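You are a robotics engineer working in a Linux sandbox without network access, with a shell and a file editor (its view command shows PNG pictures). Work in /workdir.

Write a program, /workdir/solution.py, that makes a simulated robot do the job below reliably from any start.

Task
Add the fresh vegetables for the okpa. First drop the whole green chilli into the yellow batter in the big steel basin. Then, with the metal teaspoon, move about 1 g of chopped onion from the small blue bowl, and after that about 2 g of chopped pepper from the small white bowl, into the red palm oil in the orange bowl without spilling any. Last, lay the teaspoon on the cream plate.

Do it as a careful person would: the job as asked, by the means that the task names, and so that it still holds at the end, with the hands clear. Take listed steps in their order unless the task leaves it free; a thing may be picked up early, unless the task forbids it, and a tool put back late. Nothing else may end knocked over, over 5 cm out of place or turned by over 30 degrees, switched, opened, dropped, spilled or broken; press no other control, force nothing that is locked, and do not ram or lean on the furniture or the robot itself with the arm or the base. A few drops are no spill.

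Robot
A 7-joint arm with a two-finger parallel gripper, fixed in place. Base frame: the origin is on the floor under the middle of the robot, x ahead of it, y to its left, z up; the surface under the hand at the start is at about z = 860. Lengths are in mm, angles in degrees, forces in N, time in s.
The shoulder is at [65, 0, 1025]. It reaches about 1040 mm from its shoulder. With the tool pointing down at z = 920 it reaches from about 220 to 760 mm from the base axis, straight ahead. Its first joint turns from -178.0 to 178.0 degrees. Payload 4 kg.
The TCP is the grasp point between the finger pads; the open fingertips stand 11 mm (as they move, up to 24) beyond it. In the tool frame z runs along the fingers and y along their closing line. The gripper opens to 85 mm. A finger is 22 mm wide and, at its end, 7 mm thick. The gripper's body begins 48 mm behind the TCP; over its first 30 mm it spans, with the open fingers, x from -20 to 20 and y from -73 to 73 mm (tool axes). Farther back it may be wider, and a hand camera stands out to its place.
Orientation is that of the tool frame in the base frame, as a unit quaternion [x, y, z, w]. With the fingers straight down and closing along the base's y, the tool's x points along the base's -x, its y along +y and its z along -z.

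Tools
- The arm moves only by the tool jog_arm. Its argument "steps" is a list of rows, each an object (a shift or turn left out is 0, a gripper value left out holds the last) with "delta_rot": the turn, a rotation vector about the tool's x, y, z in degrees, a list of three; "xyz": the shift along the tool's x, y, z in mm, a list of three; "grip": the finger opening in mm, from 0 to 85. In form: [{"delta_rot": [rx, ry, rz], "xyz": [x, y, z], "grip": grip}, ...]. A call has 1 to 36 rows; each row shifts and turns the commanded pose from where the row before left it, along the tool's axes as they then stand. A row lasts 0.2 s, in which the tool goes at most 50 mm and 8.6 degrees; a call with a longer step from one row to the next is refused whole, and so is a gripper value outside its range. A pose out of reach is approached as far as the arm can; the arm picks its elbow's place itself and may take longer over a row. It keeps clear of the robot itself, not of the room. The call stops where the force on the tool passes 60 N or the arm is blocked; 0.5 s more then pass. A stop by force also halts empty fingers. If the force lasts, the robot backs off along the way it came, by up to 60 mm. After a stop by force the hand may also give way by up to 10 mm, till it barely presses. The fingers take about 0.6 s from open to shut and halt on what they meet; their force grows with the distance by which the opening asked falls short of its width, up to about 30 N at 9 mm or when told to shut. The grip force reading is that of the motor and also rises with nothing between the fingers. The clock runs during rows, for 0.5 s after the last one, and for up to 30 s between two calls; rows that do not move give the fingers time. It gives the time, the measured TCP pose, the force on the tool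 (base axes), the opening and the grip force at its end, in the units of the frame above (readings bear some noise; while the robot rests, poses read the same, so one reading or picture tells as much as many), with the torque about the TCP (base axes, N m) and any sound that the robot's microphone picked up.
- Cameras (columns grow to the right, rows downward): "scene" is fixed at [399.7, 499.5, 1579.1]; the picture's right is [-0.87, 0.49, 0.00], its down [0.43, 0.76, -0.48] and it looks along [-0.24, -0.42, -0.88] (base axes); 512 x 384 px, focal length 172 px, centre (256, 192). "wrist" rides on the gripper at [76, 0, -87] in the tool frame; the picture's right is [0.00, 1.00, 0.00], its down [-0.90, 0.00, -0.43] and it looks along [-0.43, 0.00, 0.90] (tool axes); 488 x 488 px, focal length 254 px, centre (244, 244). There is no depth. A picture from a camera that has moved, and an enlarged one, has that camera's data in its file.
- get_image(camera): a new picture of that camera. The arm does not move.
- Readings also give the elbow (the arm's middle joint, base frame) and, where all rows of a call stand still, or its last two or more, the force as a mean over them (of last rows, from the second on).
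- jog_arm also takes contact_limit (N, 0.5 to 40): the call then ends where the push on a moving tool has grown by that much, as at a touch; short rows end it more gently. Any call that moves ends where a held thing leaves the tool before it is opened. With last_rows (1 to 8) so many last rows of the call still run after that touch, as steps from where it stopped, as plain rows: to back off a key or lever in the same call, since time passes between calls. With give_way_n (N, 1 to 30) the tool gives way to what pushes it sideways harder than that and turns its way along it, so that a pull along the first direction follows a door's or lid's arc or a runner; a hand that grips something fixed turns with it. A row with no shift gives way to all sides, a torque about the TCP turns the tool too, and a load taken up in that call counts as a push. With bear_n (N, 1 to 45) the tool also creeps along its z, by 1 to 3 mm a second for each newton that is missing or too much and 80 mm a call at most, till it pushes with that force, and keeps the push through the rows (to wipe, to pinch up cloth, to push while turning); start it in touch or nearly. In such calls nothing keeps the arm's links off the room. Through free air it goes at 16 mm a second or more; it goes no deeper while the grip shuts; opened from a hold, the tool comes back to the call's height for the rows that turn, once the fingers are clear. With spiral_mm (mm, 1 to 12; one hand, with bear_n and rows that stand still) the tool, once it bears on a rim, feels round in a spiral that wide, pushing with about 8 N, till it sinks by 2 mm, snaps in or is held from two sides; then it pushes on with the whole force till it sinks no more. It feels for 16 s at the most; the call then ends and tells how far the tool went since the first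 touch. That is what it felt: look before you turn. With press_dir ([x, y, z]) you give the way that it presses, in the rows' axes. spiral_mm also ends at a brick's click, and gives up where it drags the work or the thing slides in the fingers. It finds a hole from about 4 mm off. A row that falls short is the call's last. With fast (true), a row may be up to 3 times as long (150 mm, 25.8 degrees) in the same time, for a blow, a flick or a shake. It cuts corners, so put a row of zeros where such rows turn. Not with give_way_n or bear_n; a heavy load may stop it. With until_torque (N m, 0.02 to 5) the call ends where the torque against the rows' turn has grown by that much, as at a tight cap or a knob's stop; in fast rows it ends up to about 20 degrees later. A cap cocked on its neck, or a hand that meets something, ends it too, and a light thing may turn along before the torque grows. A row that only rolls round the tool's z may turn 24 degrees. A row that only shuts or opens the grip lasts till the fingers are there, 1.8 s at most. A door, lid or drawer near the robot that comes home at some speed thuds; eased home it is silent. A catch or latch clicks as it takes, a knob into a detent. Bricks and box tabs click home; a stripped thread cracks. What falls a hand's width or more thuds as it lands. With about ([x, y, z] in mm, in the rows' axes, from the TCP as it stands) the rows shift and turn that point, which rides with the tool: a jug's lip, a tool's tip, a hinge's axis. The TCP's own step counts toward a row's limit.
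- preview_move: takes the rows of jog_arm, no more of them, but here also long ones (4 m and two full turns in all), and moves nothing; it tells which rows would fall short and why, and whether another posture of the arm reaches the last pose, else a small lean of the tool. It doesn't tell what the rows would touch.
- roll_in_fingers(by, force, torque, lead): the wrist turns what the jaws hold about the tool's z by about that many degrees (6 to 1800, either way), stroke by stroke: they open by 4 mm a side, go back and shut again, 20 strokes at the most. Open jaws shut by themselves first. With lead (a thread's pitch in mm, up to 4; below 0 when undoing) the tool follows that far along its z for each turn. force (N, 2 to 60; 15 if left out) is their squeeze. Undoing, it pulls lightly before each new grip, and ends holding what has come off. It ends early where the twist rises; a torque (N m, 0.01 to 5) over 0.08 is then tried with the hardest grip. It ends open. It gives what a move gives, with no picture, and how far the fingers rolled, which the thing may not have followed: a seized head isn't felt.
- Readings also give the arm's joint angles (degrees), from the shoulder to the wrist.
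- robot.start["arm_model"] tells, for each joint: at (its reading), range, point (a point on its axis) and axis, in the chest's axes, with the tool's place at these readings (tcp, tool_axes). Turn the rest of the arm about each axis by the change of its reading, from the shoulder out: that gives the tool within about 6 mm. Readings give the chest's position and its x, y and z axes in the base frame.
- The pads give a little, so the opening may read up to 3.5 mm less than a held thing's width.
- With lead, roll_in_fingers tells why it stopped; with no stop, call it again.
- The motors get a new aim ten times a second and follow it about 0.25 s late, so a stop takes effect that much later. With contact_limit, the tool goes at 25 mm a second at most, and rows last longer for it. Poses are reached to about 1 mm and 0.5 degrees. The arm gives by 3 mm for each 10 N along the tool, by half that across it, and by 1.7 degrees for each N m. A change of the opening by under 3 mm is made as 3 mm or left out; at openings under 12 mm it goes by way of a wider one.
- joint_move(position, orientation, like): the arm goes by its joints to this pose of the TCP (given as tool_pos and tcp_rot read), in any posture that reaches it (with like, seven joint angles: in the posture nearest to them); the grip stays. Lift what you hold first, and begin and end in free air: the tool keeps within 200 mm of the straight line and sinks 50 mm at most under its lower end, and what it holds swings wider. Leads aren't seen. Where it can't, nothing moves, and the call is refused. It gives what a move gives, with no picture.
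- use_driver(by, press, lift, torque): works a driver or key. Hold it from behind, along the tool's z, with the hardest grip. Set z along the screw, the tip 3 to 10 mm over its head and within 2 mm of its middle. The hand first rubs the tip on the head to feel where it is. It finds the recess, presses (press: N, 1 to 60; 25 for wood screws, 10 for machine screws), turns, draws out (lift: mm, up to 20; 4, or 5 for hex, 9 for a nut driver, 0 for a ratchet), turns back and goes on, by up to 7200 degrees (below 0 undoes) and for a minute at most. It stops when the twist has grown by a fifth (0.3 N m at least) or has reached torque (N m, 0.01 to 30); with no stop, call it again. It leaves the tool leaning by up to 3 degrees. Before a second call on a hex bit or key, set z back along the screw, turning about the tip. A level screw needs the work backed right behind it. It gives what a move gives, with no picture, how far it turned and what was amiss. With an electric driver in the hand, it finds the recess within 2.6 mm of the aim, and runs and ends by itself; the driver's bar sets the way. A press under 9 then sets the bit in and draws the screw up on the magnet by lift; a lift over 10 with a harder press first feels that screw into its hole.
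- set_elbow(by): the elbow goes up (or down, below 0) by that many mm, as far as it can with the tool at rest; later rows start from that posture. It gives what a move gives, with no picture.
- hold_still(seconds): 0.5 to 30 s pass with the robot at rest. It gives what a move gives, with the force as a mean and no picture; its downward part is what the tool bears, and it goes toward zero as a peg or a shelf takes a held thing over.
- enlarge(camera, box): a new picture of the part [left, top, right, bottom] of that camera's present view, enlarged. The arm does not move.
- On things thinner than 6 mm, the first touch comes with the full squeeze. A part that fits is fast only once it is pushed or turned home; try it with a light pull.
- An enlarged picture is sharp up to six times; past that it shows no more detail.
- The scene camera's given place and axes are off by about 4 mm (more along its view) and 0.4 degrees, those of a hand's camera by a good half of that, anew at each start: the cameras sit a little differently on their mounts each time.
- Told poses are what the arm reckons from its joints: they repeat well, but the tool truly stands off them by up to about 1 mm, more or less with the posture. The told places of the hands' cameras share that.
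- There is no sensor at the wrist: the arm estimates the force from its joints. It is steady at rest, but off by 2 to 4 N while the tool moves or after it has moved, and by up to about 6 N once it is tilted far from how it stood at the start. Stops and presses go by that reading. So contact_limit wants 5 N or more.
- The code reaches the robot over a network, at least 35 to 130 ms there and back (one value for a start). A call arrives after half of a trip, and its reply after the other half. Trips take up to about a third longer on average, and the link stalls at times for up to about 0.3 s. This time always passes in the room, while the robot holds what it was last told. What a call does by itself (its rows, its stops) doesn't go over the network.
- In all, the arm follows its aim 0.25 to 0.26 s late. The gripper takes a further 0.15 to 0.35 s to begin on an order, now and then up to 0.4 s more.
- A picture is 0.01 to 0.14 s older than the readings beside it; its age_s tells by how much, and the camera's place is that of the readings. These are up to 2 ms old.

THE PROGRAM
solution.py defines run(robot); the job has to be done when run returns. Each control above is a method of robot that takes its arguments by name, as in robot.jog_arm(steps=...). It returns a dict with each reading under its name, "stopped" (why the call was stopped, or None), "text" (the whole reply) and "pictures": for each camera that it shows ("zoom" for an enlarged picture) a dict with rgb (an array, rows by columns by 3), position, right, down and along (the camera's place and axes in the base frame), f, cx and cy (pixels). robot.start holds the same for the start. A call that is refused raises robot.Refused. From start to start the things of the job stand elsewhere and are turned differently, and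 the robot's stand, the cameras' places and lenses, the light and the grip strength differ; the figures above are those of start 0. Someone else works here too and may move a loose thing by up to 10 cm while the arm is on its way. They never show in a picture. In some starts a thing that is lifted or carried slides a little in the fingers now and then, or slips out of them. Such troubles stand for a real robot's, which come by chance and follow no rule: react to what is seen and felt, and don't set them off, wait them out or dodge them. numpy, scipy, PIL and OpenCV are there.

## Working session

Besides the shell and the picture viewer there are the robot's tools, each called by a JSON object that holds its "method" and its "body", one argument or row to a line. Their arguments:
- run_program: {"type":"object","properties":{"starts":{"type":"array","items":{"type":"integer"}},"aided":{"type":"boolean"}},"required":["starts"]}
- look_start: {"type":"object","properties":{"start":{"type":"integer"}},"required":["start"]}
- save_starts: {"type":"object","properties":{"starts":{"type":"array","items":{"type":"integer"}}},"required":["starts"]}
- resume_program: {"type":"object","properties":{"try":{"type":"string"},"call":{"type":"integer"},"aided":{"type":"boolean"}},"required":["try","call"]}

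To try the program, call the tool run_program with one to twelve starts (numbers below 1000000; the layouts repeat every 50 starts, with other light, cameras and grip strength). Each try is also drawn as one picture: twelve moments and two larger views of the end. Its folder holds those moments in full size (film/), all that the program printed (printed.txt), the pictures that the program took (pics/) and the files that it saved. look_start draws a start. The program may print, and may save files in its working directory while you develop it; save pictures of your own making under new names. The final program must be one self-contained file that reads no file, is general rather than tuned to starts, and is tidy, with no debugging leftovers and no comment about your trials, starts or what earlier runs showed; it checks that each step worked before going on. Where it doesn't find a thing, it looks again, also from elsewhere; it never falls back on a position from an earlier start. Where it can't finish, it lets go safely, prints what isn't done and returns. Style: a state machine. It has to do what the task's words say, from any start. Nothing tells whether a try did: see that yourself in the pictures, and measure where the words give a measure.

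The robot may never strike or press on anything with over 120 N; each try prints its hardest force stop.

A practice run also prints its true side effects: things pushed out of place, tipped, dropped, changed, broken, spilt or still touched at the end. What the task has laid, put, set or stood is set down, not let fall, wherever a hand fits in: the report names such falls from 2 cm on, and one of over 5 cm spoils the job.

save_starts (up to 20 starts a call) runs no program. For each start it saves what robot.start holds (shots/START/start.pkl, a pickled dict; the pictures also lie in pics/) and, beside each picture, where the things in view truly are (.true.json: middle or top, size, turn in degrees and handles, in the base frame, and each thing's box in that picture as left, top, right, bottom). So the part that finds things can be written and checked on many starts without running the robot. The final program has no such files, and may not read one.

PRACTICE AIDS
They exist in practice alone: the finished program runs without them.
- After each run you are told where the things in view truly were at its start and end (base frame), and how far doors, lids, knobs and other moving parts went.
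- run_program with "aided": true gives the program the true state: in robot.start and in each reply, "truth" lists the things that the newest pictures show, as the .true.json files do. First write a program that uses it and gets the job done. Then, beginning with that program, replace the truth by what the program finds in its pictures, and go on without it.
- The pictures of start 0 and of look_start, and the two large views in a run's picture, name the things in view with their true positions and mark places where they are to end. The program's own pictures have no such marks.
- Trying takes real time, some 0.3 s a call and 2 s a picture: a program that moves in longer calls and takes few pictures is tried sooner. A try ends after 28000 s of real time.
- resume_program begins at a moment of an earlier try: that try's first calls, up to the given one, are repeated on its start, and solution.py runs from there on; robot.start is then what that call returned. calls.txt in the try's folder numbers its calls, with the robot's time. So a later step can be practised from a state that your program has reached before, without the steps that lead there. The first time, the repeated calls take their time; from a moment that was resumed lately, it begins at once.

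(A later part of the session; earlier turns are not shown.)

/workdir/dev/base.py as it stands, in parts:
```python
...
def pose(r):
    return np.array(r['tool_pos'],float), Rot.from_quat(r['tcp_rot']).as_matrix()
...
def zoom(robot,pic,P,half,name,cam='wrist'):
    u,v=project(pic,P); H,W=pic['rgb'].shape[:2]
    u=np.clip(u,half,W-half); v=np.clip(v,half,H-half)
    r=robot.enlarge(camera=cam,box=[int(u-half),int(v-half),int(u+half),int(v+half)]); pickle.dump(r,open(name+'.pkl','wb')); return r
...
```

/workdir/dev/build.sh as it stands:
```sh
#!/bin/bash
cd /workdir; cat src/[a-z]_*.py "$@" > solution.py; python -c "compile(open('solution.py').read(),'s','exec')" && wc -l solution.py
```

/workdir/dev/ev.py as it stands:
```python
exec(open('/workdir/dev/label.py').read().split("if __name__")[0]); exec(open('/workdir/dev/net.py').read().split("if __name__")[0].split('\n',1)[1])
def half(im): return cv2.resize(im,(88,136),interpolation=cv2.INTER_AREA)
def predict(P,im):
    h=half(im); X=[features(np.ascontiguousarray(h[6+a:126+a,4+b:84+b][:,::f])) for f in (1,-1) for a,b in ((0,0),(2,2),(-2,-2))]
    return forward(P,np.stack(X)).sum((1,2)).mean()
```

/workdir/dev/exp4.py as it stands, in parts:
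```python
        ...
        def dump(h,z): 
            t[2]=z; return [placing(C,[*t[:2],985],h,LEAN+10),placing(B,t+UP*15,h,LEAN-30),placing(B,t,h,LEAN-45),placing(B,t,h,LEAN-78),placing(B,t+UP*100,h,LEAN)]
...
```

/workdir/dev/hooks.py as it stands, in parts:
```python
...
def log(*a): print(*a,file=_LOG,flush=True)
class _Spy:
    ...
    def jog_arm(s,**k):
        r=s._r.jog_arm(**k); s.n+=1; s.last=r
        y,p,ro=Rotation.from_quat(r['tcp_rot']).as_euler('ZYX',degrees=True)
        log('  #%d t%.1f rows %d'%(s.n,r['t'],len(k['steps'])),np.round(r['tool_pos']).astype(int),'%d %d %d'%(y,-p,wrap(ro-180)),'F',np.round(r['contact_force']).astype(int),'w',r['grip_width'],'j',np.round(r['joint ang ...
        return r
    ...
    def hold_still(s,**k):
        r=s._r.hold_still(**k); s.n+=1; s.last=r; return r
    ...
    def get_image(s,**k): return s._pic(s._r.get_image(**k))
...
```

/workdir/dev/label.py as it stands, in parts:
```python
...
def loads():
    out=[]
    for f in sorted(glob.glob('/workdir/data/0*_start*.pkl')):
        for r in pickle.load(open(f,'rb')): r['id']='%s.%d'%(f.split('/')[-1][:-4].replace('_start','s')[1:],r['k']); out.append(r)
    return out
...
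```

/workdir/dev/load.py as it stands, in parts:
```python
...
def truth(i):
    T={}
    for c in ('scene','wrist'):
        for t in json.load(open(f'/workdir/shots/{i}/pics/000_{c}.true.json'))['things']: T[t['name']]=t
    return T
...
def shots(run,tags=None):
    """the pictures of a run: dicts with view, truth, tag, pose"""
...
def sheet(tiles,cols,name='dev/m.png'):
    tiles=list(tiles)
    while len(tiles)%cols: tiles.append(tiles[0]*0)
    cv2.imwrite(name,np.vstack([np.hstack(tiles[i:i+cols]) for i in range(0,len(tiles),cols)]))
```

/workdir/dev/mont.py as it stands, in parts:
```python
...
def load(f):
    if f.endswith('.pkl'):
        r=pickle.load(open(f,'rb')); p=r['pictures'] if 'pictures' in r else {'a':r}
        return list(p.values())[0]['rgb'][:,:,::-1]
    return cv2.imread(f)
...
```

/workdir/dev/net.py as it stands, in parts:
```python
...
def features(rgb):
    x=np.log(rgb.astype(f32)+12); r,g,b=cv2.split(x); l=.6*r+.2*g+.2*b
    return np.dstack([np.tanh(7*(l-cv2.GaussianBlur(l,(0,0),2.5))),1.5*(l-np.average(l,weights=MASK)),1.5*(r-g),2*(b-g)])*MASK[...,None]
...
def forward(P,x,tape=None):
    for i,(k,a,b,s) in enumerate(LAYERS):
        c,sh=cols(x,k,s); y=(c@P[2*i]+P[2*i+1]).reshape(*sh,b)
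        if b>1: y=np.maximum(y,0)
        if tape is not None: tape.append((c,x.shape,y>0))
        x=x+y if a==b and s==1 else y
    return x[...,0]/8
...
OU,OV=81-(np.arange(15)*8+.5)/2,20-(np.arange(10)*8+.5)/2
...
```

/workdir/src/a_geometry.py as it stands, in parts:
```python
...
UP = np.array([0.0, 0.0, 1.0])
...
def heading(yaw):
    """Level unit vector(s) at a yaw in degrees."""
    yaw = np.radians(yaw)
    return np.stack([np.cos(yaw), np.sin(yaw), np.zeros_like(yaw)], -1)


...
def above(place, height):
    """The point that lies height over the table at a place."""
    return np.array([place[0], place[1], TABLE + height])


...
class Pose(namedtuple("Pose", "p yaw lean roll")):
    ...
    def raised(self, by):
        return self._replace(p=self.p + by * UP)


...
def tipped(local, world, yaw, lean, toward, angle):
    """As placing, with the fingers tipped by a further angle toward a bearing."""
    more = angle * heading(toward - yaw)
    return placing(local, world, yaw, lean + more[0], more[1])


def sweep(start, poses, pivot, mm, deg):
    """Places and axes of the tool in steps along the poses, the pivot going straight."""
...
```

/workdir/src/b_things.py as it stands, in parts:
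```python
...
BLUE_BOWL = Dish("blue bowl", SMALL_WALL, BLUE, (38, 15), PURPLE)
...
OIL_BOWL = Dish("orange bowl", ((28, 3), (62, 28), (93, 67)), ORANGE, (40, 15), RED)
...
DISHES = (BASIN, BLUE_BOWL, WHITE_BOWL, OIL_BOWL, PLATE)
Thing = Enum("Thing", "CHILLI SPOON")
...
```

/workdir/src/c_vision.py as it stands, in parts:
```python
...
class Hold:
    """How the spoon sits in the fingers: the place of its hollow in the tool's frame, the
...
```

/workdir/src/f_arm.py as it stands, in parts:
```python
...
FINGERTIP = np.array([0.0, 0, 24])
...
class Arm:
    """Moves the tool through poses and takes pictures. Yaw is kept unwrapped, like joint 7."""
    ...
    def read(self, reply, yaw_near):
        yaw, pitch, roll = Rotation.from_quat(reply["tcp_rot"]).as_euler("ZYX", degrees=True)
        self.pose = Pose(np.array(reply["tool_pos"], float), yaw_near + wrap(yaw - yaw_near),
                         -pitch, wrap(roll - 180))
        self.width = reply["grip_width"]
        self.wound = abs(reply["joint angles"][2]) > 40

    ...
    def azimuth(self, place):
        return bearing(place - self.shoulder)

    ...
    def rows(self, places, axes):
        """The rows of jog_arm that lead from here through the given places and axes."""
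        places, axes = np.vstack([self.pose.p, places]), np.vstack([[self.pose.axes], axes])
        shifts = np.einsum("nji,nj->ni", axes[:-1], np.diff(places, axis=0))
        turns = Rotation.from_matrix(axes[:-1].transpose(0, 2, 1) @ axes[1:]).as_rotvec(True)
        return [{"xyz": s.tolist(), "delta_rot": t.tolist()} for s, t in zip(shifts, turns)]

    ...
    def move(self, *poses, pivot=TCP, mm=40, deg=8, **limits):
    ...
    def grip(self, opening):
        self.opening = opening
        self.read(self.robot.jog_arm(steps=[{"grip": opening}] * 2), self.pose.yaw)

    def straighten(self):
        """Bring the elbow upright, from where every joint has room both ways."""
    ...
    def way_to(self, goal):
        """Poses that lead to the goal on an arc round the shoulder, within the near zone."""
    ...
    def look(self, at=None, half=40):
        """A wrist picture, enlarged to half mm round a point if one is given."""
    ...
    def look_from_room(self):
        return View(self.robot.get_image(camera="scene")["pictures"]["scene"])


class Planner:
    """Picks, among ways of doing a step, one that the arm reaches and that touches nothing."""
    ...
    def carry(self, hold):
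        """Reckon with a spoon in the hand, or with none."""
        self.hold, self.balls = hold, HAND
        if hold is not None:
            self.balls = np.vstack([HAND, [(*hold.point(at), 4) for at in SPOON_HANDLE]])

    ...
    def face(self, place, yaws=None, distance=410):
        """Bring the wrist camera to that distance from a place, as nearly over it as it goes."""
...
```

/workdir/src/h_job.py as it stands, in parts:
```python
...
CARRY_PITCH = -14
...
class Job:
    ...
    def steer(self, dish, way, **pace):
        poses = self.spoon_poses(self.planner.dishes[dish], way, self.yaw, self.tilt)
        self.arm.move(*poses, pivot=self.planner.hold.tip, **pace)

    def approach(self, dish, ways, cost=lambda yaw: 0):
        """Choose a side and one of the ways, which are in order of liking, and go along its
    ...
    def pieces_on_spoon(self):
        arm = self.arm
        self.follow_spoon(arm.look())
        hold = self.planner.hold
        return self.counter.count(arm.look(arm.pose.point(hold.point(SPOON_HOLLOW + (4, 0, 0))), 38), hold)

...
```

```bash
cd /workdir; python - <<'E'
import json
for i in (0,1,2):
  for t in json.load(open(f'shots/{i}/pics/000_scene.true.json'))['things']:
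    if any(w in t['name'] for w in ('bowl','onion','pepper')): print(i,t)
E
ls runs/036_start22/ | grep -v '^v[0-9]'; cat runs/036_start22/printed.txt | tail -20; grep -n -E "^(COUNT|POUR|SCOOP)" runs/036_start22/log.txt | head -3; head -8 dev/res1.py; cat dev/res2.py; cat dev/exp4.py | head -50
```

```text
0 {'name': 'chilli pepper', 'centre': [284.0, 597.0, 866.0], 'size': [75.0, 15.0, 16.0], 'yaw': 166.0, 'tilt': 28, 'foot_top_z': [851.0, 882.0], 'box': [287, 292, 307, 302]}
0 {'name': 'blue bowl', 'centre': [339.0, 410.0, 884.0], 'size': [116.0, 116.0, 49.0], 'yaw': -149.0, 'tilt': 0, 'foot_top_z': [860.0, 909.0], 'box': [242, 238, 273, 271]}
0 {'name': 'orange bowl', 'centre': [594.0, 184.0, 893.0], 'size': [188.0, 188.0, 67.0], 'yaw': -45.0, 'tilt': 0, 'foot_top_z': [860.0, 927.0], 'box': [144, 210, 195, 260]}
0 {'name': 'white bowl', 'centre': [467.0, 325.0, 884.0], 'size': [116.0, 116.0, 49.0], 'yaw': -45.0, 'tilt': 0, 'foot_top_z': [860.0, 909.0], 'box': [201, 235, 232, 268]}
1 {'name': 'chilli pepper', 'centre': [442.0, 294.0, 866.0], 'size': [75.0, 15.0, 16.0], 'yaw': 95.0, 'tilt': 28, 'foot_top_z': [851.0, 882.0], 'box': [135, 146, 148, 153]}
1 {'name': 'blue bowl', 'centre': [544.0, 148.0, 884.0], 'size': [116.0, 116.0, 49.0], 'yaw': -101.0, 'tilt': 0, 'foot_top_z': [860.0, 909.0], 'box': [168, 131, 199, 154]}
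1 {'name': 'orange bowl', 'centre': [500.0, -240.0, 893.0], 'size': [188.0, 188.0, 67.0], 'yaw': -90.0, 'tilt': 0, 'foot_top_z': [860.0, 927.0], 'box': [233, 161, 295, 206]}
1 {'name': 'white bowl', 'centre': [549.0, -32.0, 884.0], 'size': [116.0, 116.0, 49.0], 'yaw': -93.0, 'tilt': 0, 'foot_top_z': [860.0, 909.0], 'box': [205, 145, 237, 171]}
2 {'name': 'chilli pepper', 'centre': [297.0, 407.0, 866.0], 'size': [75.0, 15.0, 16.0], 'yaw': -172.0, 'tilt': 28, 'foot_top_z': [851.0, 882.0], 'box': [247, 216, 268, 229]}
2 {'name': 'blue bowl', 'centre': [184.0, 634.0, 884.0], 'size': [116.0, 116.0, 49.0], 'yaw': 24.0, 'tilt': 0, 'foot_top_z': [860.0, 909.0], 'box': [215, 287, 257, 335]}
2 {'name': 'orange bowl', 'centre': [559.0, 219.0, 893.0], 'size': [188.0, 188.0, 67.0], 'yaw': -45.0, 'tilt': 0, 'foot_top_z': [860.0, 927.0], 'box': [206, 106, 261, 154]}
2 {'name': 'white bowl', 'centre': [431.0, 361.0, 884.0], 'size': [116.0, 116.0, 49.0], 'yaw': -45.0, 'tilt': 0, 'foot_top_z': [860.0, 909.0], 'box': [217, 167, 253, 201]}
calls.txt
film
film.png
log.txt
mount.pkl
pics
printed.txt
rec.pkl
solution.py
PICK_SPOON: stopped in row 5: the held thing left the tool; the commanded pose is now the measured one
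POUR: no clear way was found
20 True
88:SCOOP load 0 {}
96:COUNT load None {}
117:SCOOP load 0 {}
def run(robot):
    global SPY
    SPY=_Spy(robot); np.set_printoptions(suppress=True)
    j=Job.__new__(Job); a=j.arm=Arm.__new__(Arm); a.robot=SPY; st=_pk.load(open('/workdir/shots/%d/start.pkl'%START,'rb'))
    a.shoulder=np.array(st["arm_model"]["point"][0])*(1,1,0)+st["chest position"]; a.lens=st["pictures"]["wrist"]; a.mount=Mount(*_pk.load(open('/workdir/'+RUN+'/mount.pkl','rb'))); a.read(robot.start,YAW)
    _A=globals()['Arm']; globals()['Arm']=lambda r:a; Job.__init__(j,SPY); globals()['Arm']=_A
    for d in DISHES: j.planner.dishes[d]=above(SPY.truth[d.name]['centre'],0) if d.name in SPY.truth else above((2000,0),0)
    j.chilli_added=True; body(j)
START,RUN,YAW=10,'runs/029_start10',179
def body(j):
    a=j.arm; T=_pk.load(open('/workdir/data/t10.pkl','rb'))
    for d in DISHES: j.planner.dishes[d]=above(T[d.name]['centre'],0)
    j.held=Thing.SPOON; j.hold_clear=True; j.planner.carry(Hold([54,1,29,13,-1,1]))
    def show(r): print(r['t'],r['joint angles'],r['elbow'],r['tool_pos'],r['tcp_rot'],r['stopped'])
    show(SPY.hold_still(seconds=.5))
    r=SPY.set_elbow(by=300); show(r); print(r['text'][:300])
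    r=SPY.set_elbow(by=300); show(r)
    for k in range(4):
        a.move(a.pose.raised(60),a.pose,mm=10); show(SPY.last)
    a.move(a.pose._replace(yaw=a.pose.yaw-130)); show(SPY.last)
    for k in range(2):
        a.move(a.pose.raised(60),a.pose,mm=10); show(SPY.last)
def run(robot):
    a=Arm(robot); LEAN=12
    T,B,C,balls,c0=pick_truth(robot,a)
    D={n:np.array(T[n]['centre']) for n in WALL}
    key=int(T['teaspoon']['centre'][0])
    SRC={387:'white bowl',277:'blue bowl',515:'blue bowl',313:'white bowl'}[key]
    def shot(n): return zoomat(robot,*toolpix(C),66,n)
    def best(cands,skip=None,pivot=B):
        sc=[]
        for pref,poses in cands:
            p,R=dense(poses[0],poses,pivot)
            sc.append(min(reach(a.shoulder,p,R)-4,clearance({k:v for k,v in D.items() if k!=skip},p,R,balls)-8,0)*10-pref)
        k=int(np.argmax(sc)); log('best',sc[k]); return cands[k][1]
    shot('empty'); used=[]
    for k,u0 in enumerate([10,0,12,5,0,-10,-10]):
        o=D[SRC]
        def stroke(hy):
            def at(u,z,pitch): return placing(B,[*(o+heading(hy)*u)[:2],860+z],hy,LEAN-pitch)
            p0=np.interp(u0,PATH[:11,0],PATH[:11,2])+6; z0=np.interp(u0+4,PATH[:11,0],PATH[:11,1])
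            return [at(0,120,-5),at(u0-8,60,p0+5),at(u0-8,24,p0+3),at(u0+2,z0,p0-3),*[at(*w) for w in PATH if w[0]>u0+4 or w[1]>30],at(22,125,-20),at(22,135,-32)]
        hs=a.az(o)+np.arange(-160,161,10.)
        P=best([(sum(np.exp(-(wrap(h-u)/35)**2) for u in used)+abs(h-a.pose.yaw)/900,stroke(h)) for h in hs],SRC); hy=P[0].yaw; used.append(hy)
        a.move(*P[:3],pivot=B); a.move(*P[3:-2],pivot=B,mm=7,deg=4); shot('s%d_0'%k)
        a.move(*P[-2:],pivot=B,mm=15,deg=5); shot('s%d_1'%k)
        ce=a.pose.point(C); R=a.pose.R
        def shake(v,n):
            v=np.array(v,float); rows=[{'xyz':(v*s).tolist()} for s in [.5]+[-1,1]*n+[-.5]]
            r=robot.jog_arm(steps=rows); a.read(r)
        a.move(placing(C,ce,hy,LEAN+18),pivot=C)
        shake([0,24,0],3); shot('s%d_2'%k)
        shake([24,0,5],3); shot('s%d_3'%k)
        a.move(placing(C,ce-UP*15,hy,LEAN+8),pivot=C)
        shake([0,40,0],3); shot('s%d_4'%k)
        t=c0+heading(k*51.4)*35+heading(a.az(c0))*25
        def dump(h,z): 
            t[2]=z; return [placing(C,[*t[:2],985],h,LEAN+10),placing(B,t+UP*15,h,LEAN-30),placing(B,t,h,LEAN-45),placing(B,t,h,LEAN-78),placing(B,t+UP*100,h,LEAN)]
        P=best([(abs(h-a.pose.yaw)/300+(z-890)/30,dump(h,z)) for h in a.az(t)+np.arange(-160,161,10.) for z in (890,905,920)])
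        a.move(P[0],pivot=B,mm=25); shot('s%d_5'%k)
        a.move(*P[1:4],pivot=B,deg=5); a.move(P[4],pivot=B)
        hy=a.pose.yaw; t=c0+heading(a.az(c0))*25
        a.move(placing(CAM,t+UP*260-heading(hy)*10+np.cross(UP,heading(hy))*100,hy,LEAN+13),pivot=B)
        pic=snap(robot)['pictures']['wrist']; zoomat(robot,*project(pic,[*t[:2],864]),85,'d%d'%k)
```

```bash
cd /workdir; cat > /tmp/n1.py <<'E'
exec(open('/workdir/dev/load.py').read())
run='runs/036_start22'; S={d['n']:d for d in shots(run)}; R=pickle.load(open(run+'/rec.pkl','rb'))
T=[]
for k in (2,5,12,13):
    print(k,[s['n'] for s in R[k]['shots']],R[k]['before'],R[k]['after'],R[k]['shots'][-1]['hold'].round(1),S[R[k]['shots'][1]['n']]['pose'])
    for s in R[k]['shots']: T.append(cv2.resize(S[s['n']]['view'].rgb[...,::-1],(330,330),interpolation=cv2.INTER_AREA))
sheet(T[:2]+T[3:5]+T[6:8]+T[9:11],4)
E
python /tmp/n1.py; grep -n "" runs/036_start22/calls.txt | sed -n '125,150p' | cut -c1-100
```

```text
2 [122, 125, 129] 130 133 [54.3  0.5 29.3 12.5 -0.4 -2.1] Pose(p=array([166. , 446.2, 983.3]), yaw=np.float64(20.53500777509878), lean=np.float64(26.8517581567514), roll=np.float64(0.31286785355240454))
5 [215, 218, 222] 223 226 [45.   0.1 35.2 19.9 -0.   2.9] Pose(p=array([176.5, 438.1, 986.3]), yaw=np.float64(30.475738197059616), lean=np.float64(33.11648303409885), roll=np.float64(0.010257288743559911))
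12 [479, 482, 486] 487 490 [50.1  0.2 33.4 17.2 -0.1  1.4] Pose(p=array([416.6, 340.5, 984.3]), yaw=np.float64(99.60595536237476), lean=np.float64(28.40858765611225), roll=np.float64(-0.25595524157120053))
13 [498, 501, 505] 506 509 [44.5  0.2 36.8 21.  -0.2 -1.6] Pose(p=array([350.4, 393.5, 986.3]), yaw=np.float64(9.165279420669677), lean=np.float64(33.830735778745186), roll=np.float64(0.20952027297039422))
125:125 185.6 s enlarge
126:126 185.8 s preview_move
127:127 188.8 s jog_arm
128:128 188.9 s get_image
129:129 189.3 s enlarge
130:130 189.5 s enlarge
131:131 194.7 s jog_arm
132:132 198.1 s jog_arm
133:133 198.2 s enlarge
134:134 198.4 s preview_move
135:135 201.4 s jog_arm
136:136 202.7 s jog_arm
137:137 202.8 s get_image
138:138 204.6 s jog_arm
139:139 204.8 s preview_move
140:140 205.6 s jog_arm
141:141 206.8 s jog_arm
142:142 206.9 s get_image
143:143 209.5 s jog_arm
144:144 215.7 s jog_arm
145:145 215.8 s get_image
146:146 216.2 s enlarge
147:147 218.8 s jog_arm
148:148 218.9 s get_image
149:149 219.3 s enlarge
150:150 219.5 s preview_move
```

View /workdir/dev/m.png

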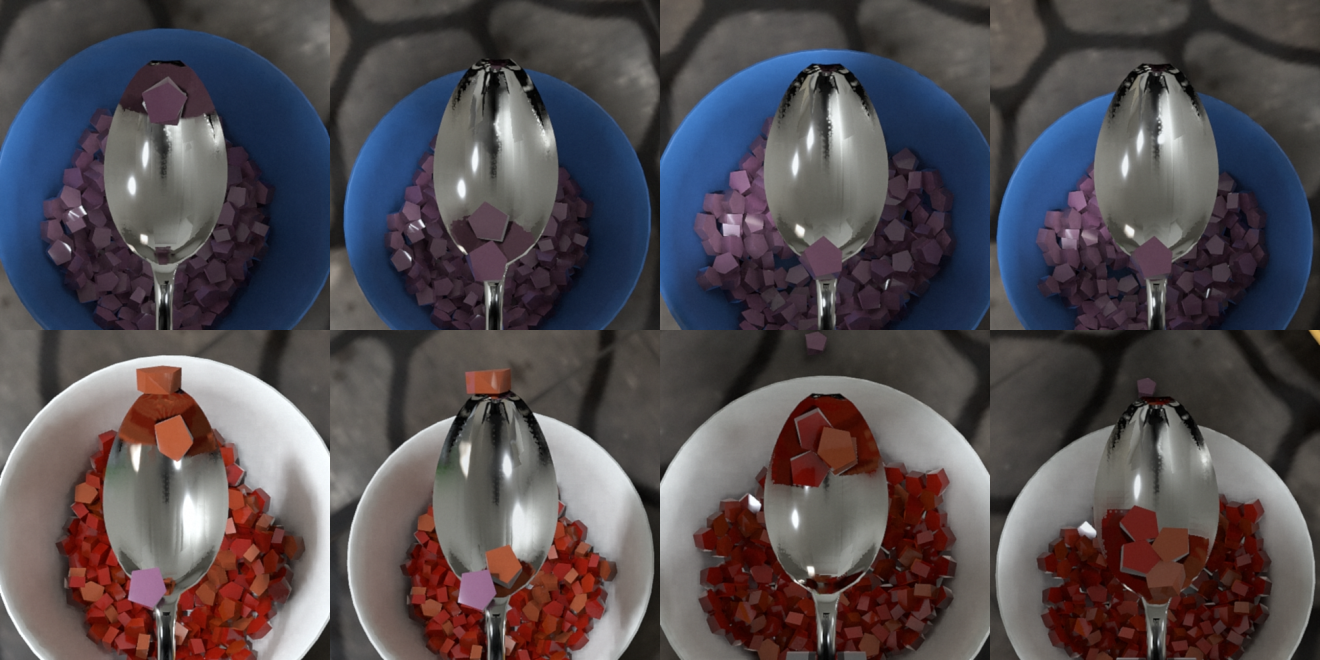

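```bash
cd /workdir; export OMP_NUM_THREADS=1; cat > /tmp/n2.py <<'E'
exec(open('/workdir/dev/ev.py').read())
P=pickle.load(open('data/pre.net','rb')); L=[r for r in loads() if len(r['views'])>=3]
def rim(im):
    h=half(im); y=forward(P,np.stack([features(np.ascontiguousarray(h[6:126,4:84][:,::f])) for f in (1,-1)])); y=(y[0]+y[1][:,::-1])/2
    return y[OU>64].sum()
X=np.array([[rim(v['img']) for v in (r['views'][0],r['views'][1],r['views'][-1])] for r in L])
print((X>.5).sum(0),len(X)); T=[]
for r,x in zip(L,X):
    if x[1]>.4 and x[2]<x[1]-.3 or x[0]>.4 and 0:
        print(r['id'],x.round(1),[v['hold'].round() for v in r['views'][1:]]); T.append(np.hstack([v['img'][...,::-1] for v in r['views'][1:3]]))
sheet(T,4)
E
python /tmp/n2.py; cat data/cvc.log
```

```text
[149  48  51] 295
29s10.1 [1.4 0.6 0. ] [array([45.,  0., 34., 18., -0.,  1.]), array([40.,  0., 36., 21.,  0.,  2.])]
32s15.6 [1.6 0.7 0.2] [array([56., -0., 31., 13.,  0.,  1.]), array([ 54.,   0.,  32.,  13.,  -1., -14.])]
32s20.6 [1.  0.5 0.2] [array([48.,  0., 35., 18.,  0.,  3.]), array([48.,  0., 35., 18.,  0.,  1.])]
32s21.8 [2.1 0.6 0.3] [array([53., -0., 32., 14., -0., -2.]), array([53., -0., 32., 14., -0., -4.])]
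36s22.4 [2.1 0.9 0.5] [array([50.,  0., 35., 18., -0., -1.]), array([46.,  0., 34., 19., -0.,  0.])]
36s23.5 [0.9 0.9 0.2] [array([54., -0., 31., 14.,  0., -1.]), array([54., -0., 31., 13.,  1., -1.])]
36s26.7 [0.6 0.9 0. ] [array([51., -0., 36., 19.,  0.,  0.]), array([50., -0., 35., 18.,  0., -0.])]
36s26.10 [2.6 0.7 0. ] [array([42., -1., 41., 27.,  1.,  2.]), array([39., -0., 42., 27.,  0.,  3.])]
```

View /workdir/dev/m.png

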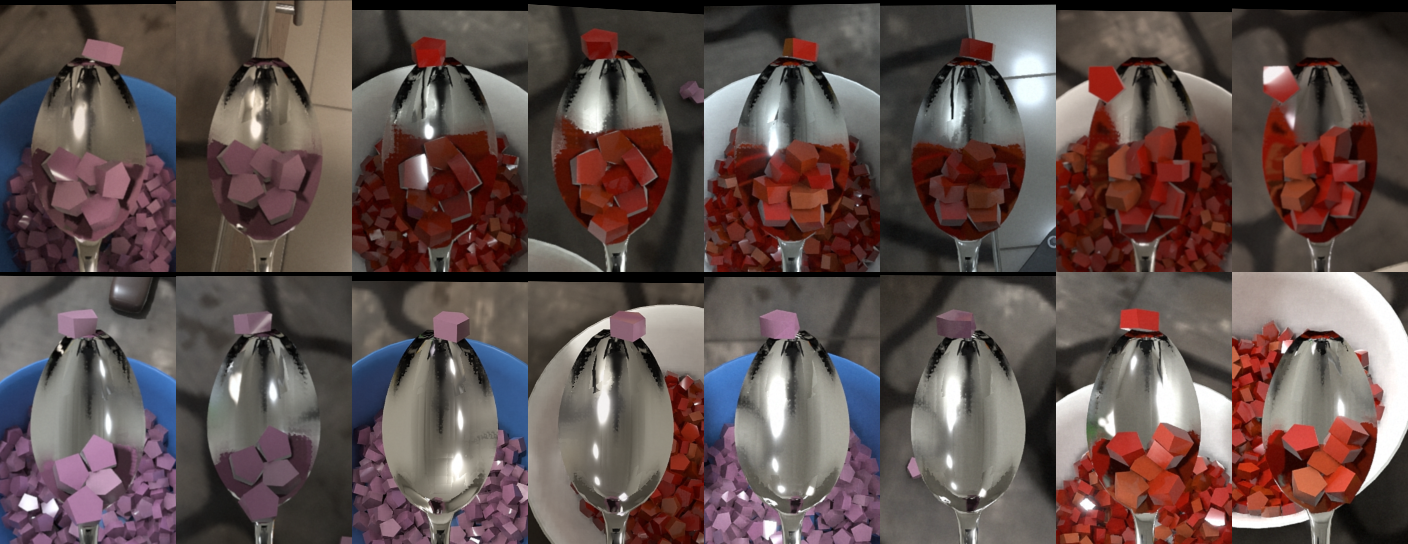

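```bash
cd /workdir; (head -8 dev/res1.py; cat <<'E'
START,RUN,YAW=22,'runs/036_start22',30
import glob as _g
def body(j):
    a=j.arm; T={}
    for n in range(1,219):
        try: d=_pk.load(open('/workdir/%s/v%03d.pkl'%(RUN,n),'rb'))
        except OSError: continue
        for t in d['truth'] or []: T[t['name']]=t
    for d in DISHES: j.planner.dishes[d]=above(T[d.name]['centre'],0)
    j.held=Thing.SPOON; j.hold_clear=True; j.planner.carry(Hold([45,0,35,20,0,3])); j.source=BLUE_BOWL
    rim=67
    def tipped_over(pitch,height=50,tilt=0):
        way=None
        while not way: way=j.approach(OIL_BOWL,[((15,115,CARRY_PITCH),(5,rim+20,0),(-15,42,30),(-20,40,48),(-20,h,pitch),(-10,90,40),(15,115,0)) for h in (height,height+10,height+20,height+30,height+50)])
        j.steer(OIL_BOWL,way[:3],mm=15,deg=5); return way
    def shake(v,n,fast=False):
        v=np.array(v,float)@a.pose.axes; rows=[{'xyz':(v*s).tolist()} for s in [1,-1]*n]
        a.read(SPY.jog_arm(steps=rows,fast=fast),a.pose.yaw)
    j.pieces_on_spoon()
    for name,f in (('up20',lambda:shake([0,0,20],3)),('side25',lambda:shake(25*heading(j.yaw+90),3)),('fwd25',lambda:shake(25*heading(j.yaw),3)),('up48',lambda:shake([0,0,48],3))):
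        way=tipped_over(76); f(); j.steer(OIL_BOWL,way[3:]); j.pieces_on_spoon(); log(name)
E
) > dev/res3.py; dev/build.sh dev/hooks.py dev/res3.py
```

```text
1414 solution.py
```

{"method": "resume_program", "body": {
  "try": "036_start22",
  "call": 218,
  "aided": true
}}

```text
start 22: the program crashed; ended at 329 s after 2 calls; force stops 0; side effects: spilled 2 ml, and the words allow no drop; teaspoon is still touched; something was spilt; picture: runs/038_start22/film.png
truly, at the start (base frame, mm): chilli pepper middle [394.0, 684.0, 866.0], turned -168.0 degrees; steel basin middle [637.0, 597.0, 910.0], turned -45.0 degrees; teaspoon middle [274.0, 299.0, 867.0], turned 83.0 degrees; blue bowl middle [225.0, 467.0, 884.0], turned 83.0 degrees; orange bowl middle [558.0, 290.0, 893.0], turned -45.0 degrees; white bowl middle [407.0, 403.0, 884.0], turned -131.0 degrees; cream plate middle [645.0, -44.0, 879.0], turned 37.0 degrees; wooden stirring stick middle [0.0, 679.0, 866.0], turned -45.0 degrees
truly, at the end (base frame, mm): steel basin middle [637.0, 597.0, 910.0], turned -45.0 degrees; teaspoon middle [187.0, 444.0, 968.0], turned 31.0 degrees; blue bowl middle [227.0, 468.0, 884.0], turned 84.0 degrees; orange bowl middle [558.0, 290.0, 893.0], turned -45.0 degrees; white bowl middle [407.0, 403.0, 884.0], turned -131.0 degrees; cream plate middle [645.0, -44.0, 879.0], turned 37.0 degrees; wooden stirring stick middle [0.0, 679.0, 866.0], turned -45.0 degrees; small green bowl middle [311.0, 820.0, 878.0], turned -45.0 degrees
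truly, parts that move: top counter drawer slides from 0 (shut) to 475 (open) mm: 0 at the start, 0 to 0 on the way, 0 at the end; second counter drawer slides from 0 (shut) to 475 (open) mm: 0 at the start, 0 to 0 on the way, 0 at the end; left counter cupboard door turns from 0 (shut) to 108 (open) degrees: 0 at the start, 0 to 0 on the way, 0 at the end
Traceback (most recent call last):
  File "solution.py", line 1393, in run
    j.chilli_added=True; body(j)
                         ~~~~^^^
  File "solution.py", line 1412, in body
    j.pieces_on_spoon()
    ~~~~~~~~~~~~~~~~~^^
  File "solution.py", line 1207, in pieces_on_spoon
    self.follow_spoon(arm.look())
    ~~~~~~~~~~~~~~~~~^^^^^^^^^^^^
  File "solution.py", line 1131, in follow_spoon
    if not self.arm.holding:
           ^^^^^^^^^^^^^^^^
  File "solution.py", line 560, in holding
    return self.width > self.opening + 1.2
                        ^^^^^^^^^^^^
AttributeError: 'Arm' object has no attribute 'opening'
```

```bash
cd /workdir; sed -i 's/a.robot=SPY;/a.robot=SPY; a.opening=0;/' dev/res1.py dev/res3.py; dev/build.sh dev/hooks.py dev/res3.py; cut -c1-220 dev/syn.py | head -50; cat data/cvc.log
```

```text
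1414 solution.py
exec(open('/workdir/dev/load.py').read())
KB=4.; H,W=272,176
UU,VV=np.meshgrid(84-(np.arange(H)+.5)/KB,22-(np.arange(W)+.5)/KB,indexing='ij')
HALF=np.interp(UU,SPOON_EDGE[:,0],SPOON_EDGE[:,1],right=-1)
BOWL=ramp(HALF-abs(VV),-.2,.2).astype(np.float32)*(UU>25)
SPOON=ramp(HALF-abs(VV),-.6,-.1).astype(np.float32)
a5=np.radians(72*np.arange(5)); RING=np.c_[np.cos(a5),np.sin(a5)]
FACES=[[i,(i+1)%5,5+(i+1)%5,5+i] for i in range(5)]+[[0,1,2,3,4],[5,6,7,8,9]]
NRM=np.vstack([np.c_[np.cos(a5+np.pi/5),np.sin(a5+np.pi/5),np.zeros(5)],[0,0,-1],[0,0,1]])
def floor(u,v):
    q=((u-47)/23.3)**2+(v/14.3)**2
    return 9.7-(u-47)*.13-8.3*(1-np.minimum(q,1.2))**1,q
def pile(rng,n):
    r=rng.uniform(2.75,3.3); mode=rng.random(); P=[]
    slope=rng.uniform(.35,.75) if mode<.5 else -rng.uniform(.15,.55) if mode<.92 else rng.uniform(-.1,.3)
    loose=rng.uniform(.1,.8) if mode<.5 else rng.uniform(.4,2.2)
    for i in range(n):
        if i==0 and rng.random()<.22:
            v=rng.normal(0,4.5); P.append((rng.uniform(69,73.5)-abs(v)*.45,v,11)); continue
        K=rng.choice([12,40,90]); u=rng.uniform(27.5,67,K); v=rng.uniform(-11.5,11.5,K); z,q=floor(u,v); z=z+r*(1+.25*q)
        for p in P:
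            d2=(u-p[0])**2+(v-p[1])**2; z=np.where(d2<4*r*r,np.maximum(z,p[2]+np.sqrt(np.maximum(4*r*r-d2,0))),z)
        k=np.argmin(z+slope*u+rng.normal(0,loose,K)+50*(q>.78)); P.append((u[k],v[k],z[k]))
    return np.array(P).reshape(-1,3)
def light(rng):
    def d(): x=rng.normal(size=3); x[2]=abs(x[2])+.5; return x/np.linalg.norm(x)
    return dict(amb=rng.uniform(.2,.55),L=[d(),d()],k=rng.uniform(.15,.6,2),spec=rng.choice([0,.3,1.2]),fres=rng.uniform(0,.8),ao=rng.uniform(.05,.45))
def colour(rng,kind,base):
    if kind==0: return base*rng.uniform(.93,1.05)*(1+rng.normal(0,.015,3))
    c=base*rng.uniform(.8,1.1); return c*([1,rng.uniform(1.5,2.2),rng.uniform(1,1.3)] if rng.random()<.25 else [1,rng.uniform(.8,1.25),rng.uniform(.85,1.15)])
def draw(rng,P,kind,base,li,size,tilt,shape=(H,W),ao=True,shear=(0,0)):
    img=np.zeros(shape+(3,),np.uint8); al=np.zeros(shape,np.uint8); C=[]
    for p in P[np.argsort(P[:,2]+rng.normal(0,.7,len(P)))]:
        t=abs(rng.normal(0,tilt)); ax=rng.uniform(0,6.3)
        R=Rotation.from_rotvec([np.cos(ax)*t+p[1]*.03*(p[2]<9)*ao,np.sin(ax)*t,0]).as_matrix()@turn(rng.uniform(0,72))
        s=size*rng.uniform(.94,1.06); V=np.vstack([np.c_[RING*s,[-.46*s]*5],np.c_[RING*s,[.46*s]*5]])@R.T+p
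        k=1+(V[:,2]-9)/115*ao; u=47+(V[:,0]-47)*k+shear[0]*(V[:,2]-9); v=V[:,1]*k+shear[1]*(V[:,2]-9)
        px=(np.c_[22-v,84-u]*KB*16-8).astype(np.int32); c=colour(rng,kind,base); N=NRM@R.T; C.append((u.mean(),v.mean()))
        if ao:
            m=np.zeros(shape,np.float32); cv2.fillConvexPoly(m,cv2.convexHull(px)-(li['L'][0][1::-1]*-90).astype(np.int32),1,shift=4)
            img=(img*(1-li['ao']*cv2.blur(m,(7,7)))[...,None]).astype(np.uint8)
        dark=1-li['ao']*np.clip((12-p[2])/10,0,1)*.6
        for f,n in zip(FACES,N):
            if n[2]<=0: continue
            sh=li['amb']*(.65+.35*n[2])+sum(k*max(n@L,0) for k,L in zip(li['k'],li['L'])); sh/=li['amb']+.7*li['k'].sum()
            hv=li['L'][0]+UP; hv/=np.linalg.norm(hv); col=c*sh**.9*dark*rng.uniform(.96,1.04)+255*li['spec']*max(n@hv,0)**90+rng.uniform(0,14)*(rng.random()<.5)
            fr=li['fres']*(1-n[2])**5; col=col*(1-fr)+fr*base.max()*.7
            cv2.fillConvexPoly(img,px[f],np.clip(col,0,255).tolist(),shift=4); cv2.fillConvexPoly(al,px[f],255,shift=4)
    return img.astype(np.float32),al.astype(np.float32)/255,np.array(C).reshape(-1,2)
def basecol(rng,kind): return (np.array([205,145,195.]) if kind==0 else np.array([205,42,28.])*[1,rng.uniform(.75,1.3),rng.uniform(.7,1.4)])*rng.uniform(.55,1.25)*(1+rng.normal(0,.04,3))
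```

{"method": "resume_program", "body": {
  "try": "036_start22",
  "call": 218,
  "aided": true
}}

```text
start 22: the program ran to its end; ended at 381 s after 39 calls; force stops 0; side effects: spilled 2 ml, and the words allow no drop; teaspoon is still touched; something was spilt; picture: runs/039_start22/film.png
truly, at the start (base frame, mm): chilli pepper middle [394.0, 684.0, 866.0], turned -168.0 degrees; steel basin middle [637.0, 597.0, 910.0], turned -45.0 degrees; teaspoon middle [274.0, 299.0, 867.0], turned 83.0 degrees; blue bowl middle [225.0, 467.0, 884.0], turned 83.0 degrees; orange bowl middle [558.0, 290.0, 893.0], turned -45.0 degrees; white bowl middle [407.0, 403.0, 884.0], turned -131.0 degrees; cream plate middle [645.0, -44.0, 879.0], turned 37.0 degrees; wooden stirring stick middle [0.0, 679.0, 866.0], turned -45.0 degrees
truly, at the end (base frame, mm): steel basin middle [637.0, 597.0, 910.0], turned -45.0 degrees; teaspoon middle [521.0, 334.0, 973.0], turned -50.0 degrees; blue bowl middle [227.0, 468.0, 884.0], turned 84.0 degrees; orange bowl middle [558.0, 290.0, 893.0], turned -45.0 degrees; white bowl middle [407.0, 403.0, 884.0], turned -131.0 degrees; cream plate middle [645.0, -44.0, 879.0], turned 37.0 degrees; aluminium kettle middle [836.0, 310.0, 986.0], turned 116.0 degrees; kettle lid middle [854.0, 273.0, 1004.0], turned 116.0 degrees
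```

```bash
cd /workdir; cat > dev/zs.py <<'E'
exec(open('/workdir/dev/load.py').read())
T=[]
for run in sys.argv[2:]:
    for f in sorted(glob.glob(run+'/pics/*zoom.png'),key=lambda f:int(f.split('/')[-1].split('_')[0])):
        im=cv2.imread(f); h=im.shape[0]; im=cv2.resize(im[int(.05*h):int(.95*h),int(.25*h):int(.75*h)],(111,200),interpolation=cv2.INTER_AREA); cv2.putText(im,f.split('/')[-1][:3],(2,12),0,.4,(255,255,255),1); T.append(im)
sheet(T,min(len(T),int(sys.argv[1])))
E
python dev/zs.py 12 runs/039_start22; sed -n '50,80p' dev/syn.py | grep -n size | cut -c1-250
```

```text
5:def noise(rng,s): return cv2.resize(rng.normal(size=(H//s+2,W//s+2)).astype(np.float32),(W,H),interpolation=cv2.INTER_CUBIC)
```

View /workdir/dev/m.png

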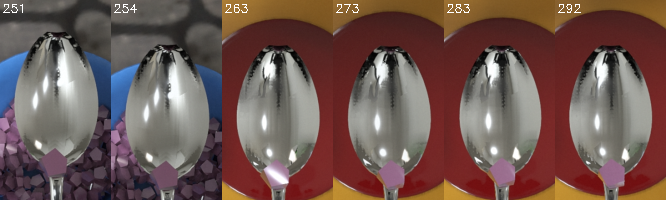

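```bash
cd /workdir; cat > dev/weigh.py <<'E'
def run(robot):
    global SPY
    SPY=_Spy(robot); np.set_printoptions(suppress=True); a=Arm(SPY); _pk.dump(tuple(a.mount),open('mount.pkl','wb'))
    T=SPY.truth; name='blue bowl' if abs(T['blue bowl']['centre'][0]-339)<3 else 'white bowl'
    a.straighten(); a.grip(30); a.look_from_room(); c=above(SPY.truth[name]['centre'],0); az=a.azimuth(c); yaw=az+90
    g=c+heading(az)*52+UP*32
    at=lambda p,ang:tipped(FINGERTIP,p,yaw,0,az,ang)
    a.move(*a.way_to(at(g+UP*120,-15))); a.look_from_room(); c=above(SPY.truth[name]['centre'],0); az=a.azimuth(c); yaw=az+90; g=c+heading(az)*51+UP*28
    a.move(at(g+UP*60+heading(az)*16,-15)); a.look(); a.move(at(g,-15),mm=10); a.grip(0); print('width',a.width)
    a.move(at(g+UP*150,-15),mm=10); P=at(above(a.shoulder+470*heading(az),200),-15); a.move(P,mm=15)
    def weigh():
        R=[]
        for k in range(8):
            a.move(P.raised(-30),P,mm=15) if k%2 else a.move(P.raised(30),P,mm=15)
            r=[SPY.hold_still(seconds=4) for _ in range(4)]; R.append(np.mean([np.r_[x['contact_force'],x['ft_torque']] for x in r],0))
        print(r[-1]['text'][:400]); print(np.round(R,3)); return np.array(R)
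    a.look(); A=weigh()
    q=lambda d,h,ang:tipped(FINGERTIP,above(a.shoulder+470*heading(az+d),h),yaw+d,0,az+d,ang)
    a.move(q(-18,170,30),pivot=FINGERTIP,mm=15,deg=4); a.move(q(-18,150,55),q(18,150,92),pivot=FINGERTIP,mm=10,deg=1.2); a.move(q(18,165,92),q(18,150,92),q(18,165,92)); a.move(q(0,200,30),P,pivot=FINGERTIP,mm=15,deg=4)
    a.look(); B=weigh(); print((B-A).mean(0),(B-A).std(0))
    a.move(at(g+UP*150,-15),mm=20); a.move(at(g+UP*2,-15),mm=15); a.grip(30); a.move(at(g+UP*120+heading(az)*25,-15))
    Pl=Planner(a)
    for d in (-14,0,14):
        p=above(a.shoulder+400*heading(az+d),0); Pl.face(p,[az+d+90],300); a.look(p,110)
E
dev/build.sh dev/hooks.py dev/weigh.py; cat data/cvc.log
```

```text
1409 solution.py
```

{"method": "run_program", "body": {
  "starts": [0],
  "aided": true
}}

```text
start 0: the program crashed; ended at 186 s after 55 calls; force stops 0; side effects: onion bowl tipped; onion bowl was pushed out of place; onion bowl is still touched; picture: runs/040_start0/film.png
truly, at the start (base frame, mm): chilli pepper middle [284.0, 597.0, 866.0], turned 166.0 degrees; steel basin middle [672.0, 491.0, 910.0], turned -45.0 degrees; teaspoon middle [327.0, 182.0, 867.0], turned 86.0 degrees; blue bowl middle [339.0, 410.0, 884.0], turned -149.0 degrees; orange bowl middle [594.0, 184.0, 893.0], turned -45.0 degrees; white bowl middle [467.0, 325.0, 884.0], turned -45.0 degrees; cream plate middle [681.0, -105.0, 879.0], turned -66.0 degrees; wooden stirring stick middle [35.0, 573.0, 866.0], turned -45.0 degrees
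truly, at the end (base frame, mm): chilli pepper middle [284.0, 597.0, 866.0], turned 166.0 degrees; steel basin middle [672.0, 491.0, 910.0], turned -45.0 degrees; teaspoon middle [327.0, 182.0, 867.0], turned 86.0 degrees; blue bowl middle [406.0, 302.0, 961.0], turned 157.0 degrees; orange bowl middle [594.0, 184.0, 893.0], turned -45.0 degrees; white bowl middle [467.0, 325.0, 884.0], turned -45.0 degrees; cream plate middle [681.0, -105.0, 879.0], turned -66.0 degrees; small green bowl middle [346.0, 714.0, 878.0], turned -45.0 degrees
truly, parts that move: top counter drawer slides from 0 (shut) to 475 (open) mm: 0 at the start, 0 to 0 on the way, 0 at the end
width 5.5
t: 176.4
tool_pos: [327.5, 393.5, 1083.6]
tcp_rot: [0.291, 0.948, -0.122, -0.037]
contact_force: [-0.1, -0.1, -0.5]
mean force: [0.09, 0.08, -0.47]
ft_torque: [0.05, 0.04, -0.21]
grip_width: 5.2
gripper_force: 28.0
joint angles: [52.7, 35.2, -6.7, 52.6, 3.4, 107.2, 87.8]
elbow: [211.1, 189.1, 1368.9]
chest position: [0.1, -0.0, 1024.7]
chest axes: [[1.0, 0.0, 0.0], [0.0, 1.0, 0.0], [0.0, 0.0, 1.0]
[[-0.525  0.375  2.575  0.018 -0.06  -0.038]
 [ 0.1   -0.2   -1.4   -0.028  0.105 -0.132]
 [ 0.25  -0.325  1.675  0.005  0.075 -0.098]
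 [-0.15  -0.85  -2.075  0.12   0.112 -0.232]
 [ 0.5    0.5    2.625 -0.062  0.    -0.038]
 [ 0.175  0.475 -1.8   -0.183  0.148 -0.108]
 [ 0.55   0.25   0.725 -0.082  0.195 -0.032]
 [ 0.05   0.1   -0.475  0.022  0.052 -0.22 ]]
Traceback (most recent call last):
  File "solution.py", line 1404, in run
    a.move(q(-18,170,30),pivot=FINGERTIP,mm=15,deg=4); a.move(q(-18,150,55),q(18,150,92),pivot=FINGERTIP,mm=10,deg=1.2); a.move(q(18,165,92),q(18,150,92),q(18,165,92)); a.move(q(0,200,30),P,pivot=FINGERTIP,mm=15,deg=4)
                                                       ~~~~~~^^^^^^^^^^^^^^^^^^^^^^^^^^^^^^^^^^^^^^^^^^^^^^^^^^^^^^^^^^
  File "solution.py", line 595, in move
    raise NoWay("the arm fell short of its aim")
<run_path>.NoWay: the arm fell short of its aim
```

```bash
cd /workdir; python - <<'E'
s=open('dev/weigh.py').read()
i=s.index("    a.move(at(g+UP*150,-15),mm=10); P="); j=s.index("    Pl=Planner(a)")
s=s[:i]+'''    a.move(at(g+UP*150,-15),mm=10); Q=lambda ang,h=175:tipped(FINGERTIP,above(a.shoulder+400*heading(az-10),h),az-10,0,az-100,ang)
    a.move(Q(-15),mm=15)
    def weigh(N):
        R=[]
        for k in range(N):
            s=12*(-1)**k; r=robot.jog_arm(steps=[{'xyz':[0,0,s]},{'xyz':[0,0,-s]},{},{},{}]); p=robot.get_image(camera='wrist')['pictures']['wrist'] if k<12 else None
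            R.append(np.r_[r['mean force'],r['contact_force'],r['ft_torque'],r['tool_pos'],r['joint angles'],p['position'] if p else [0,0,0]])
        R=np.array(R); print(R[:12,[2,5,9,10,11,19,20,21]]); print(R[::2].mean(0).round(3)[:12],R[::2].std(0).round(3)[:12]); print(R[1::2].mean(0).round(3)[:12],R[1::2].std(0).round(3)[:12]); return R
    A=weigh(60)
    pl,ax=sweep(a.pose,[Q(50,150),Q(95,130)],FINGERTIP,10,3); rows=a.rows(pl,ax); back=[]
    for r in rows[::-1]:
        R=Rotation.from_rotvec(r['delta_rot'],degrees=True); back.append({'xyz':(-R.inv().apply(r['xyz'])).tolist(),'delta_rot':(-np.array(r['delta_rot'])).tolist()})
    allrows=rows+[{'xyz':[0,0,25]},{'xyz':[0,0,-25]}]*3+back
    for i in range(0,len(allrows),30): a.read(SPY.jog_arm(steps=allrows[i:i+30]),a.pose.yaw)
    a.look(); B=weigh(60); _pk.dump((A,B),open('w.pkl','wb')); print((B-A).mean(0).round(3)[:12])
    a.move(at(g+UP*150,-15),mm=20); a.move(at(g+UP*2,-15),mm=15); a.grip(30); a.move(at(g+UP*120+heading(az)*25,-15))
'''+s[j:]
open('dev/weigh.py','w').write(s)
E
dev/build.sh dev/hooks.py dev/weigh.py; cat data/cvc.log
```

```text
1413 solution.py
```

{"method": "run_program", "body": {
  "starts": [0],
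  "aided": true
}}

```text
start 0: the program ran to its end; ended at 244 s after 173 calls; force stops 0; side effects: spilled 31 ml or g; spilled 31 ml, and the words allow no drop; something was spilt; picture: runs/041_start0/film.png
truly, at the start (base frame, mm): chilli pepper middle [284.0, 597.0, 866.0], turned 166.0 degrees; steel basin middle [672.0, 491.0, 910.0], turned -45.0 degrees; teaspoon middle [327.0, 182.0, 867.0], turned 86.0 degrees; blue bowl middle [339.0, 410.0, 884.0], turned -149.0 degrees; orange bowl middle [594.0, 184.0, 893.0], turned -45.0 degrees; white bowl middle [467.0, 325.0, 884.0], turned -45.0 degrees; cream plate middle [681.0, -105.0, 879.0], turned -66.0 degrees; wooden stirring stick middle [35.0, 573.0, 866.0], turned -45.0 degrees
truly, at the end (base frame, mm): chilli pepper middle [284.0, 597.0, 866.0], turned 166.0 degrees; steel basin middle [672.0, 491.0, 910.0], turned -45.0 degrees; teaspoon middle [327.0, 182.0, 867.0], turned 86.0 degrees; blue bowl middle [340.0, 409.0, 884.0], turned -141.0 degrees; orange bowl middle [594.0, 184.0, 893.0], turned -45.0 degrees; white bowl middle [467.0, 325.0, 884.0], turned -45.0 degrees; cream plate middle [681.0, -105.0, 879.0], turned -66.0 degrees; wooden stirring stick middle [35.0, 573.0, 866.0], turned -45.0 degrees; small green bowl middle [346.0, 714.0, 878.0], turned -45.0 degrees
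truly, parts that move: top counter drawer slides from 0 (shut) to 475 (open) mm: 0 at the start, 0 to 0 on the way, 0 at the end
width 5.5
[[  -1.38   -1.5   343.    282.1  1057.7   412.5   322.2  1141.9 ]
 [   0.76    0.9   343.1   282.   1057.3   412.6   321.9  1141.5 ]
 [  -0.85   -0.9   343.    282.3  1056.9   412.3   322.3  1141.2 ]
 [  -0.41   -0.2   342.8   282.1  1057.7   412.4   322.   1142.  ]
 [  -1.1    -1.3   342.9   282.7  1057.4   412.3   323.   1141.3 ]
 [  -0.34   -0.4   342.9   282.4  1057.8   412.2   322.6  1141.8 ]
 [  -1.34   -1.5   342.9   282.4  1057.4   412.5   322.4  1141.8 ]
 [   0.3     0.6   343.2   282.7  1057.7   412.7   322.6  1142.1 ]
 [  -1.04   -1.1   343.    282.4  1057.6   412.5   322.3  1142.  ]
 [  -0.83   -0.7   342.6   282.5  1057.1   412.2   322.4  1141.6 ]
 [  -1.52   -1.6   342.5   282.4  1057.3   412.1   322.3  1141.8 ]
 [   0.77    0.7   343.    282.8  1057.6   412.5   322.7  1142.  ]]
[  -0.348    0.171   -1.236   -0.337    0.22    -1.377   -0.063    0.041
   -0.132  342.927  282.397 1057.447] [0.573 0.722 0.644 0.627 0.768 0.641 0.118 0.091 0.069 0.235 0.271 0.246]
[   0.349   -0.195    0.34     0.35    -0.297    0.423   -0.014    0.055
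   -0.058  342.937  282.367 1057.57 ] [0.641 0.518 0.721 0.705 0.553 0.759 0.086 0.121 0.064 0.185 0.286 0.231]
[[  -0.01    0.    342.7   282.2  1058.1   412.2   322.1  1142.2 ]
 [   1.99    2.1   342.6   282.1  1058.3   412.1   322.   1142.5 ]
 [  -0.57   -0.7   343.2   282.2  1058.6   412.6   322.1  1142.7 ]
 [   0.76    1.    343.    282.   1058.5   412.5   321.9  1142.6 ]
 [  -1.48   -1.6   342.8   282.   1058.1   412.4   321.8  1142.5 ]
 [  -0.15    0.    342.6   282.1  1058.5   412.1   321.9  1142.8 ]
 [  -1.67   -1.8   342.8   282.9  1058.1   412.1   322.5  1142.6 ]
 [  -0.15   -0.1   343.2   282.7  1058.4   412.5   322.4  1142.9 ]
 [  -1.84   -2.    342.6   282.1  1057.7   411.9   322.   1141.9 ]
 [   0.61    0.8   343.1   282.9  1058.5   412.4   322.6  1142.7 ]
 [   0.08    0.1   343.1   282.9  1058.6   412.5   322.7  1142.7 ]
 [   2.34    2.4   343.    282.7  1059.    412.4   322.4  1143.1 ]]
[  -0.785    0.208   -0.617   -0.743    0.263   -0.73    -0.084   -0.023
   -0.17   342.84   282.447 1058.143] [0.708 0.711 0.659 0.734 0.789 0.696 0.118 0.116 0.059 0.217 0.294 0.264]
[  -0.047   -0.155    1.319   -0.063   -0.247    1.387   -0.034   -0.006
   -0.07   342.83   282.343 1058.263] [0.566 0.592 0.64  0.591 0.605 0.652 0.102 0.101 0.062 0.212 0.3   0.239]
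[-0.417  0.038  0.799 -0.41   0.047  0.805 -0.021 -0.063 -0.025 -0.097
  0.013  0.695]
```

```bash
cd /workdir; ls runs/041_start0/pics | tail -4; python - <<'E'
import cv2,glob,numpy as np
F=sorted(glob.glob('runs/041_start0/pics/*zoom.png'))[-3:]
cv2.imwrite('dev/m.png',np.hstack([cv2.resize(cv2.imread(f),(480,480)) for f in F]))
E
```

```text
200_zoom.json
200_zoom.png
203_zoom.json
203_zoom.png
```

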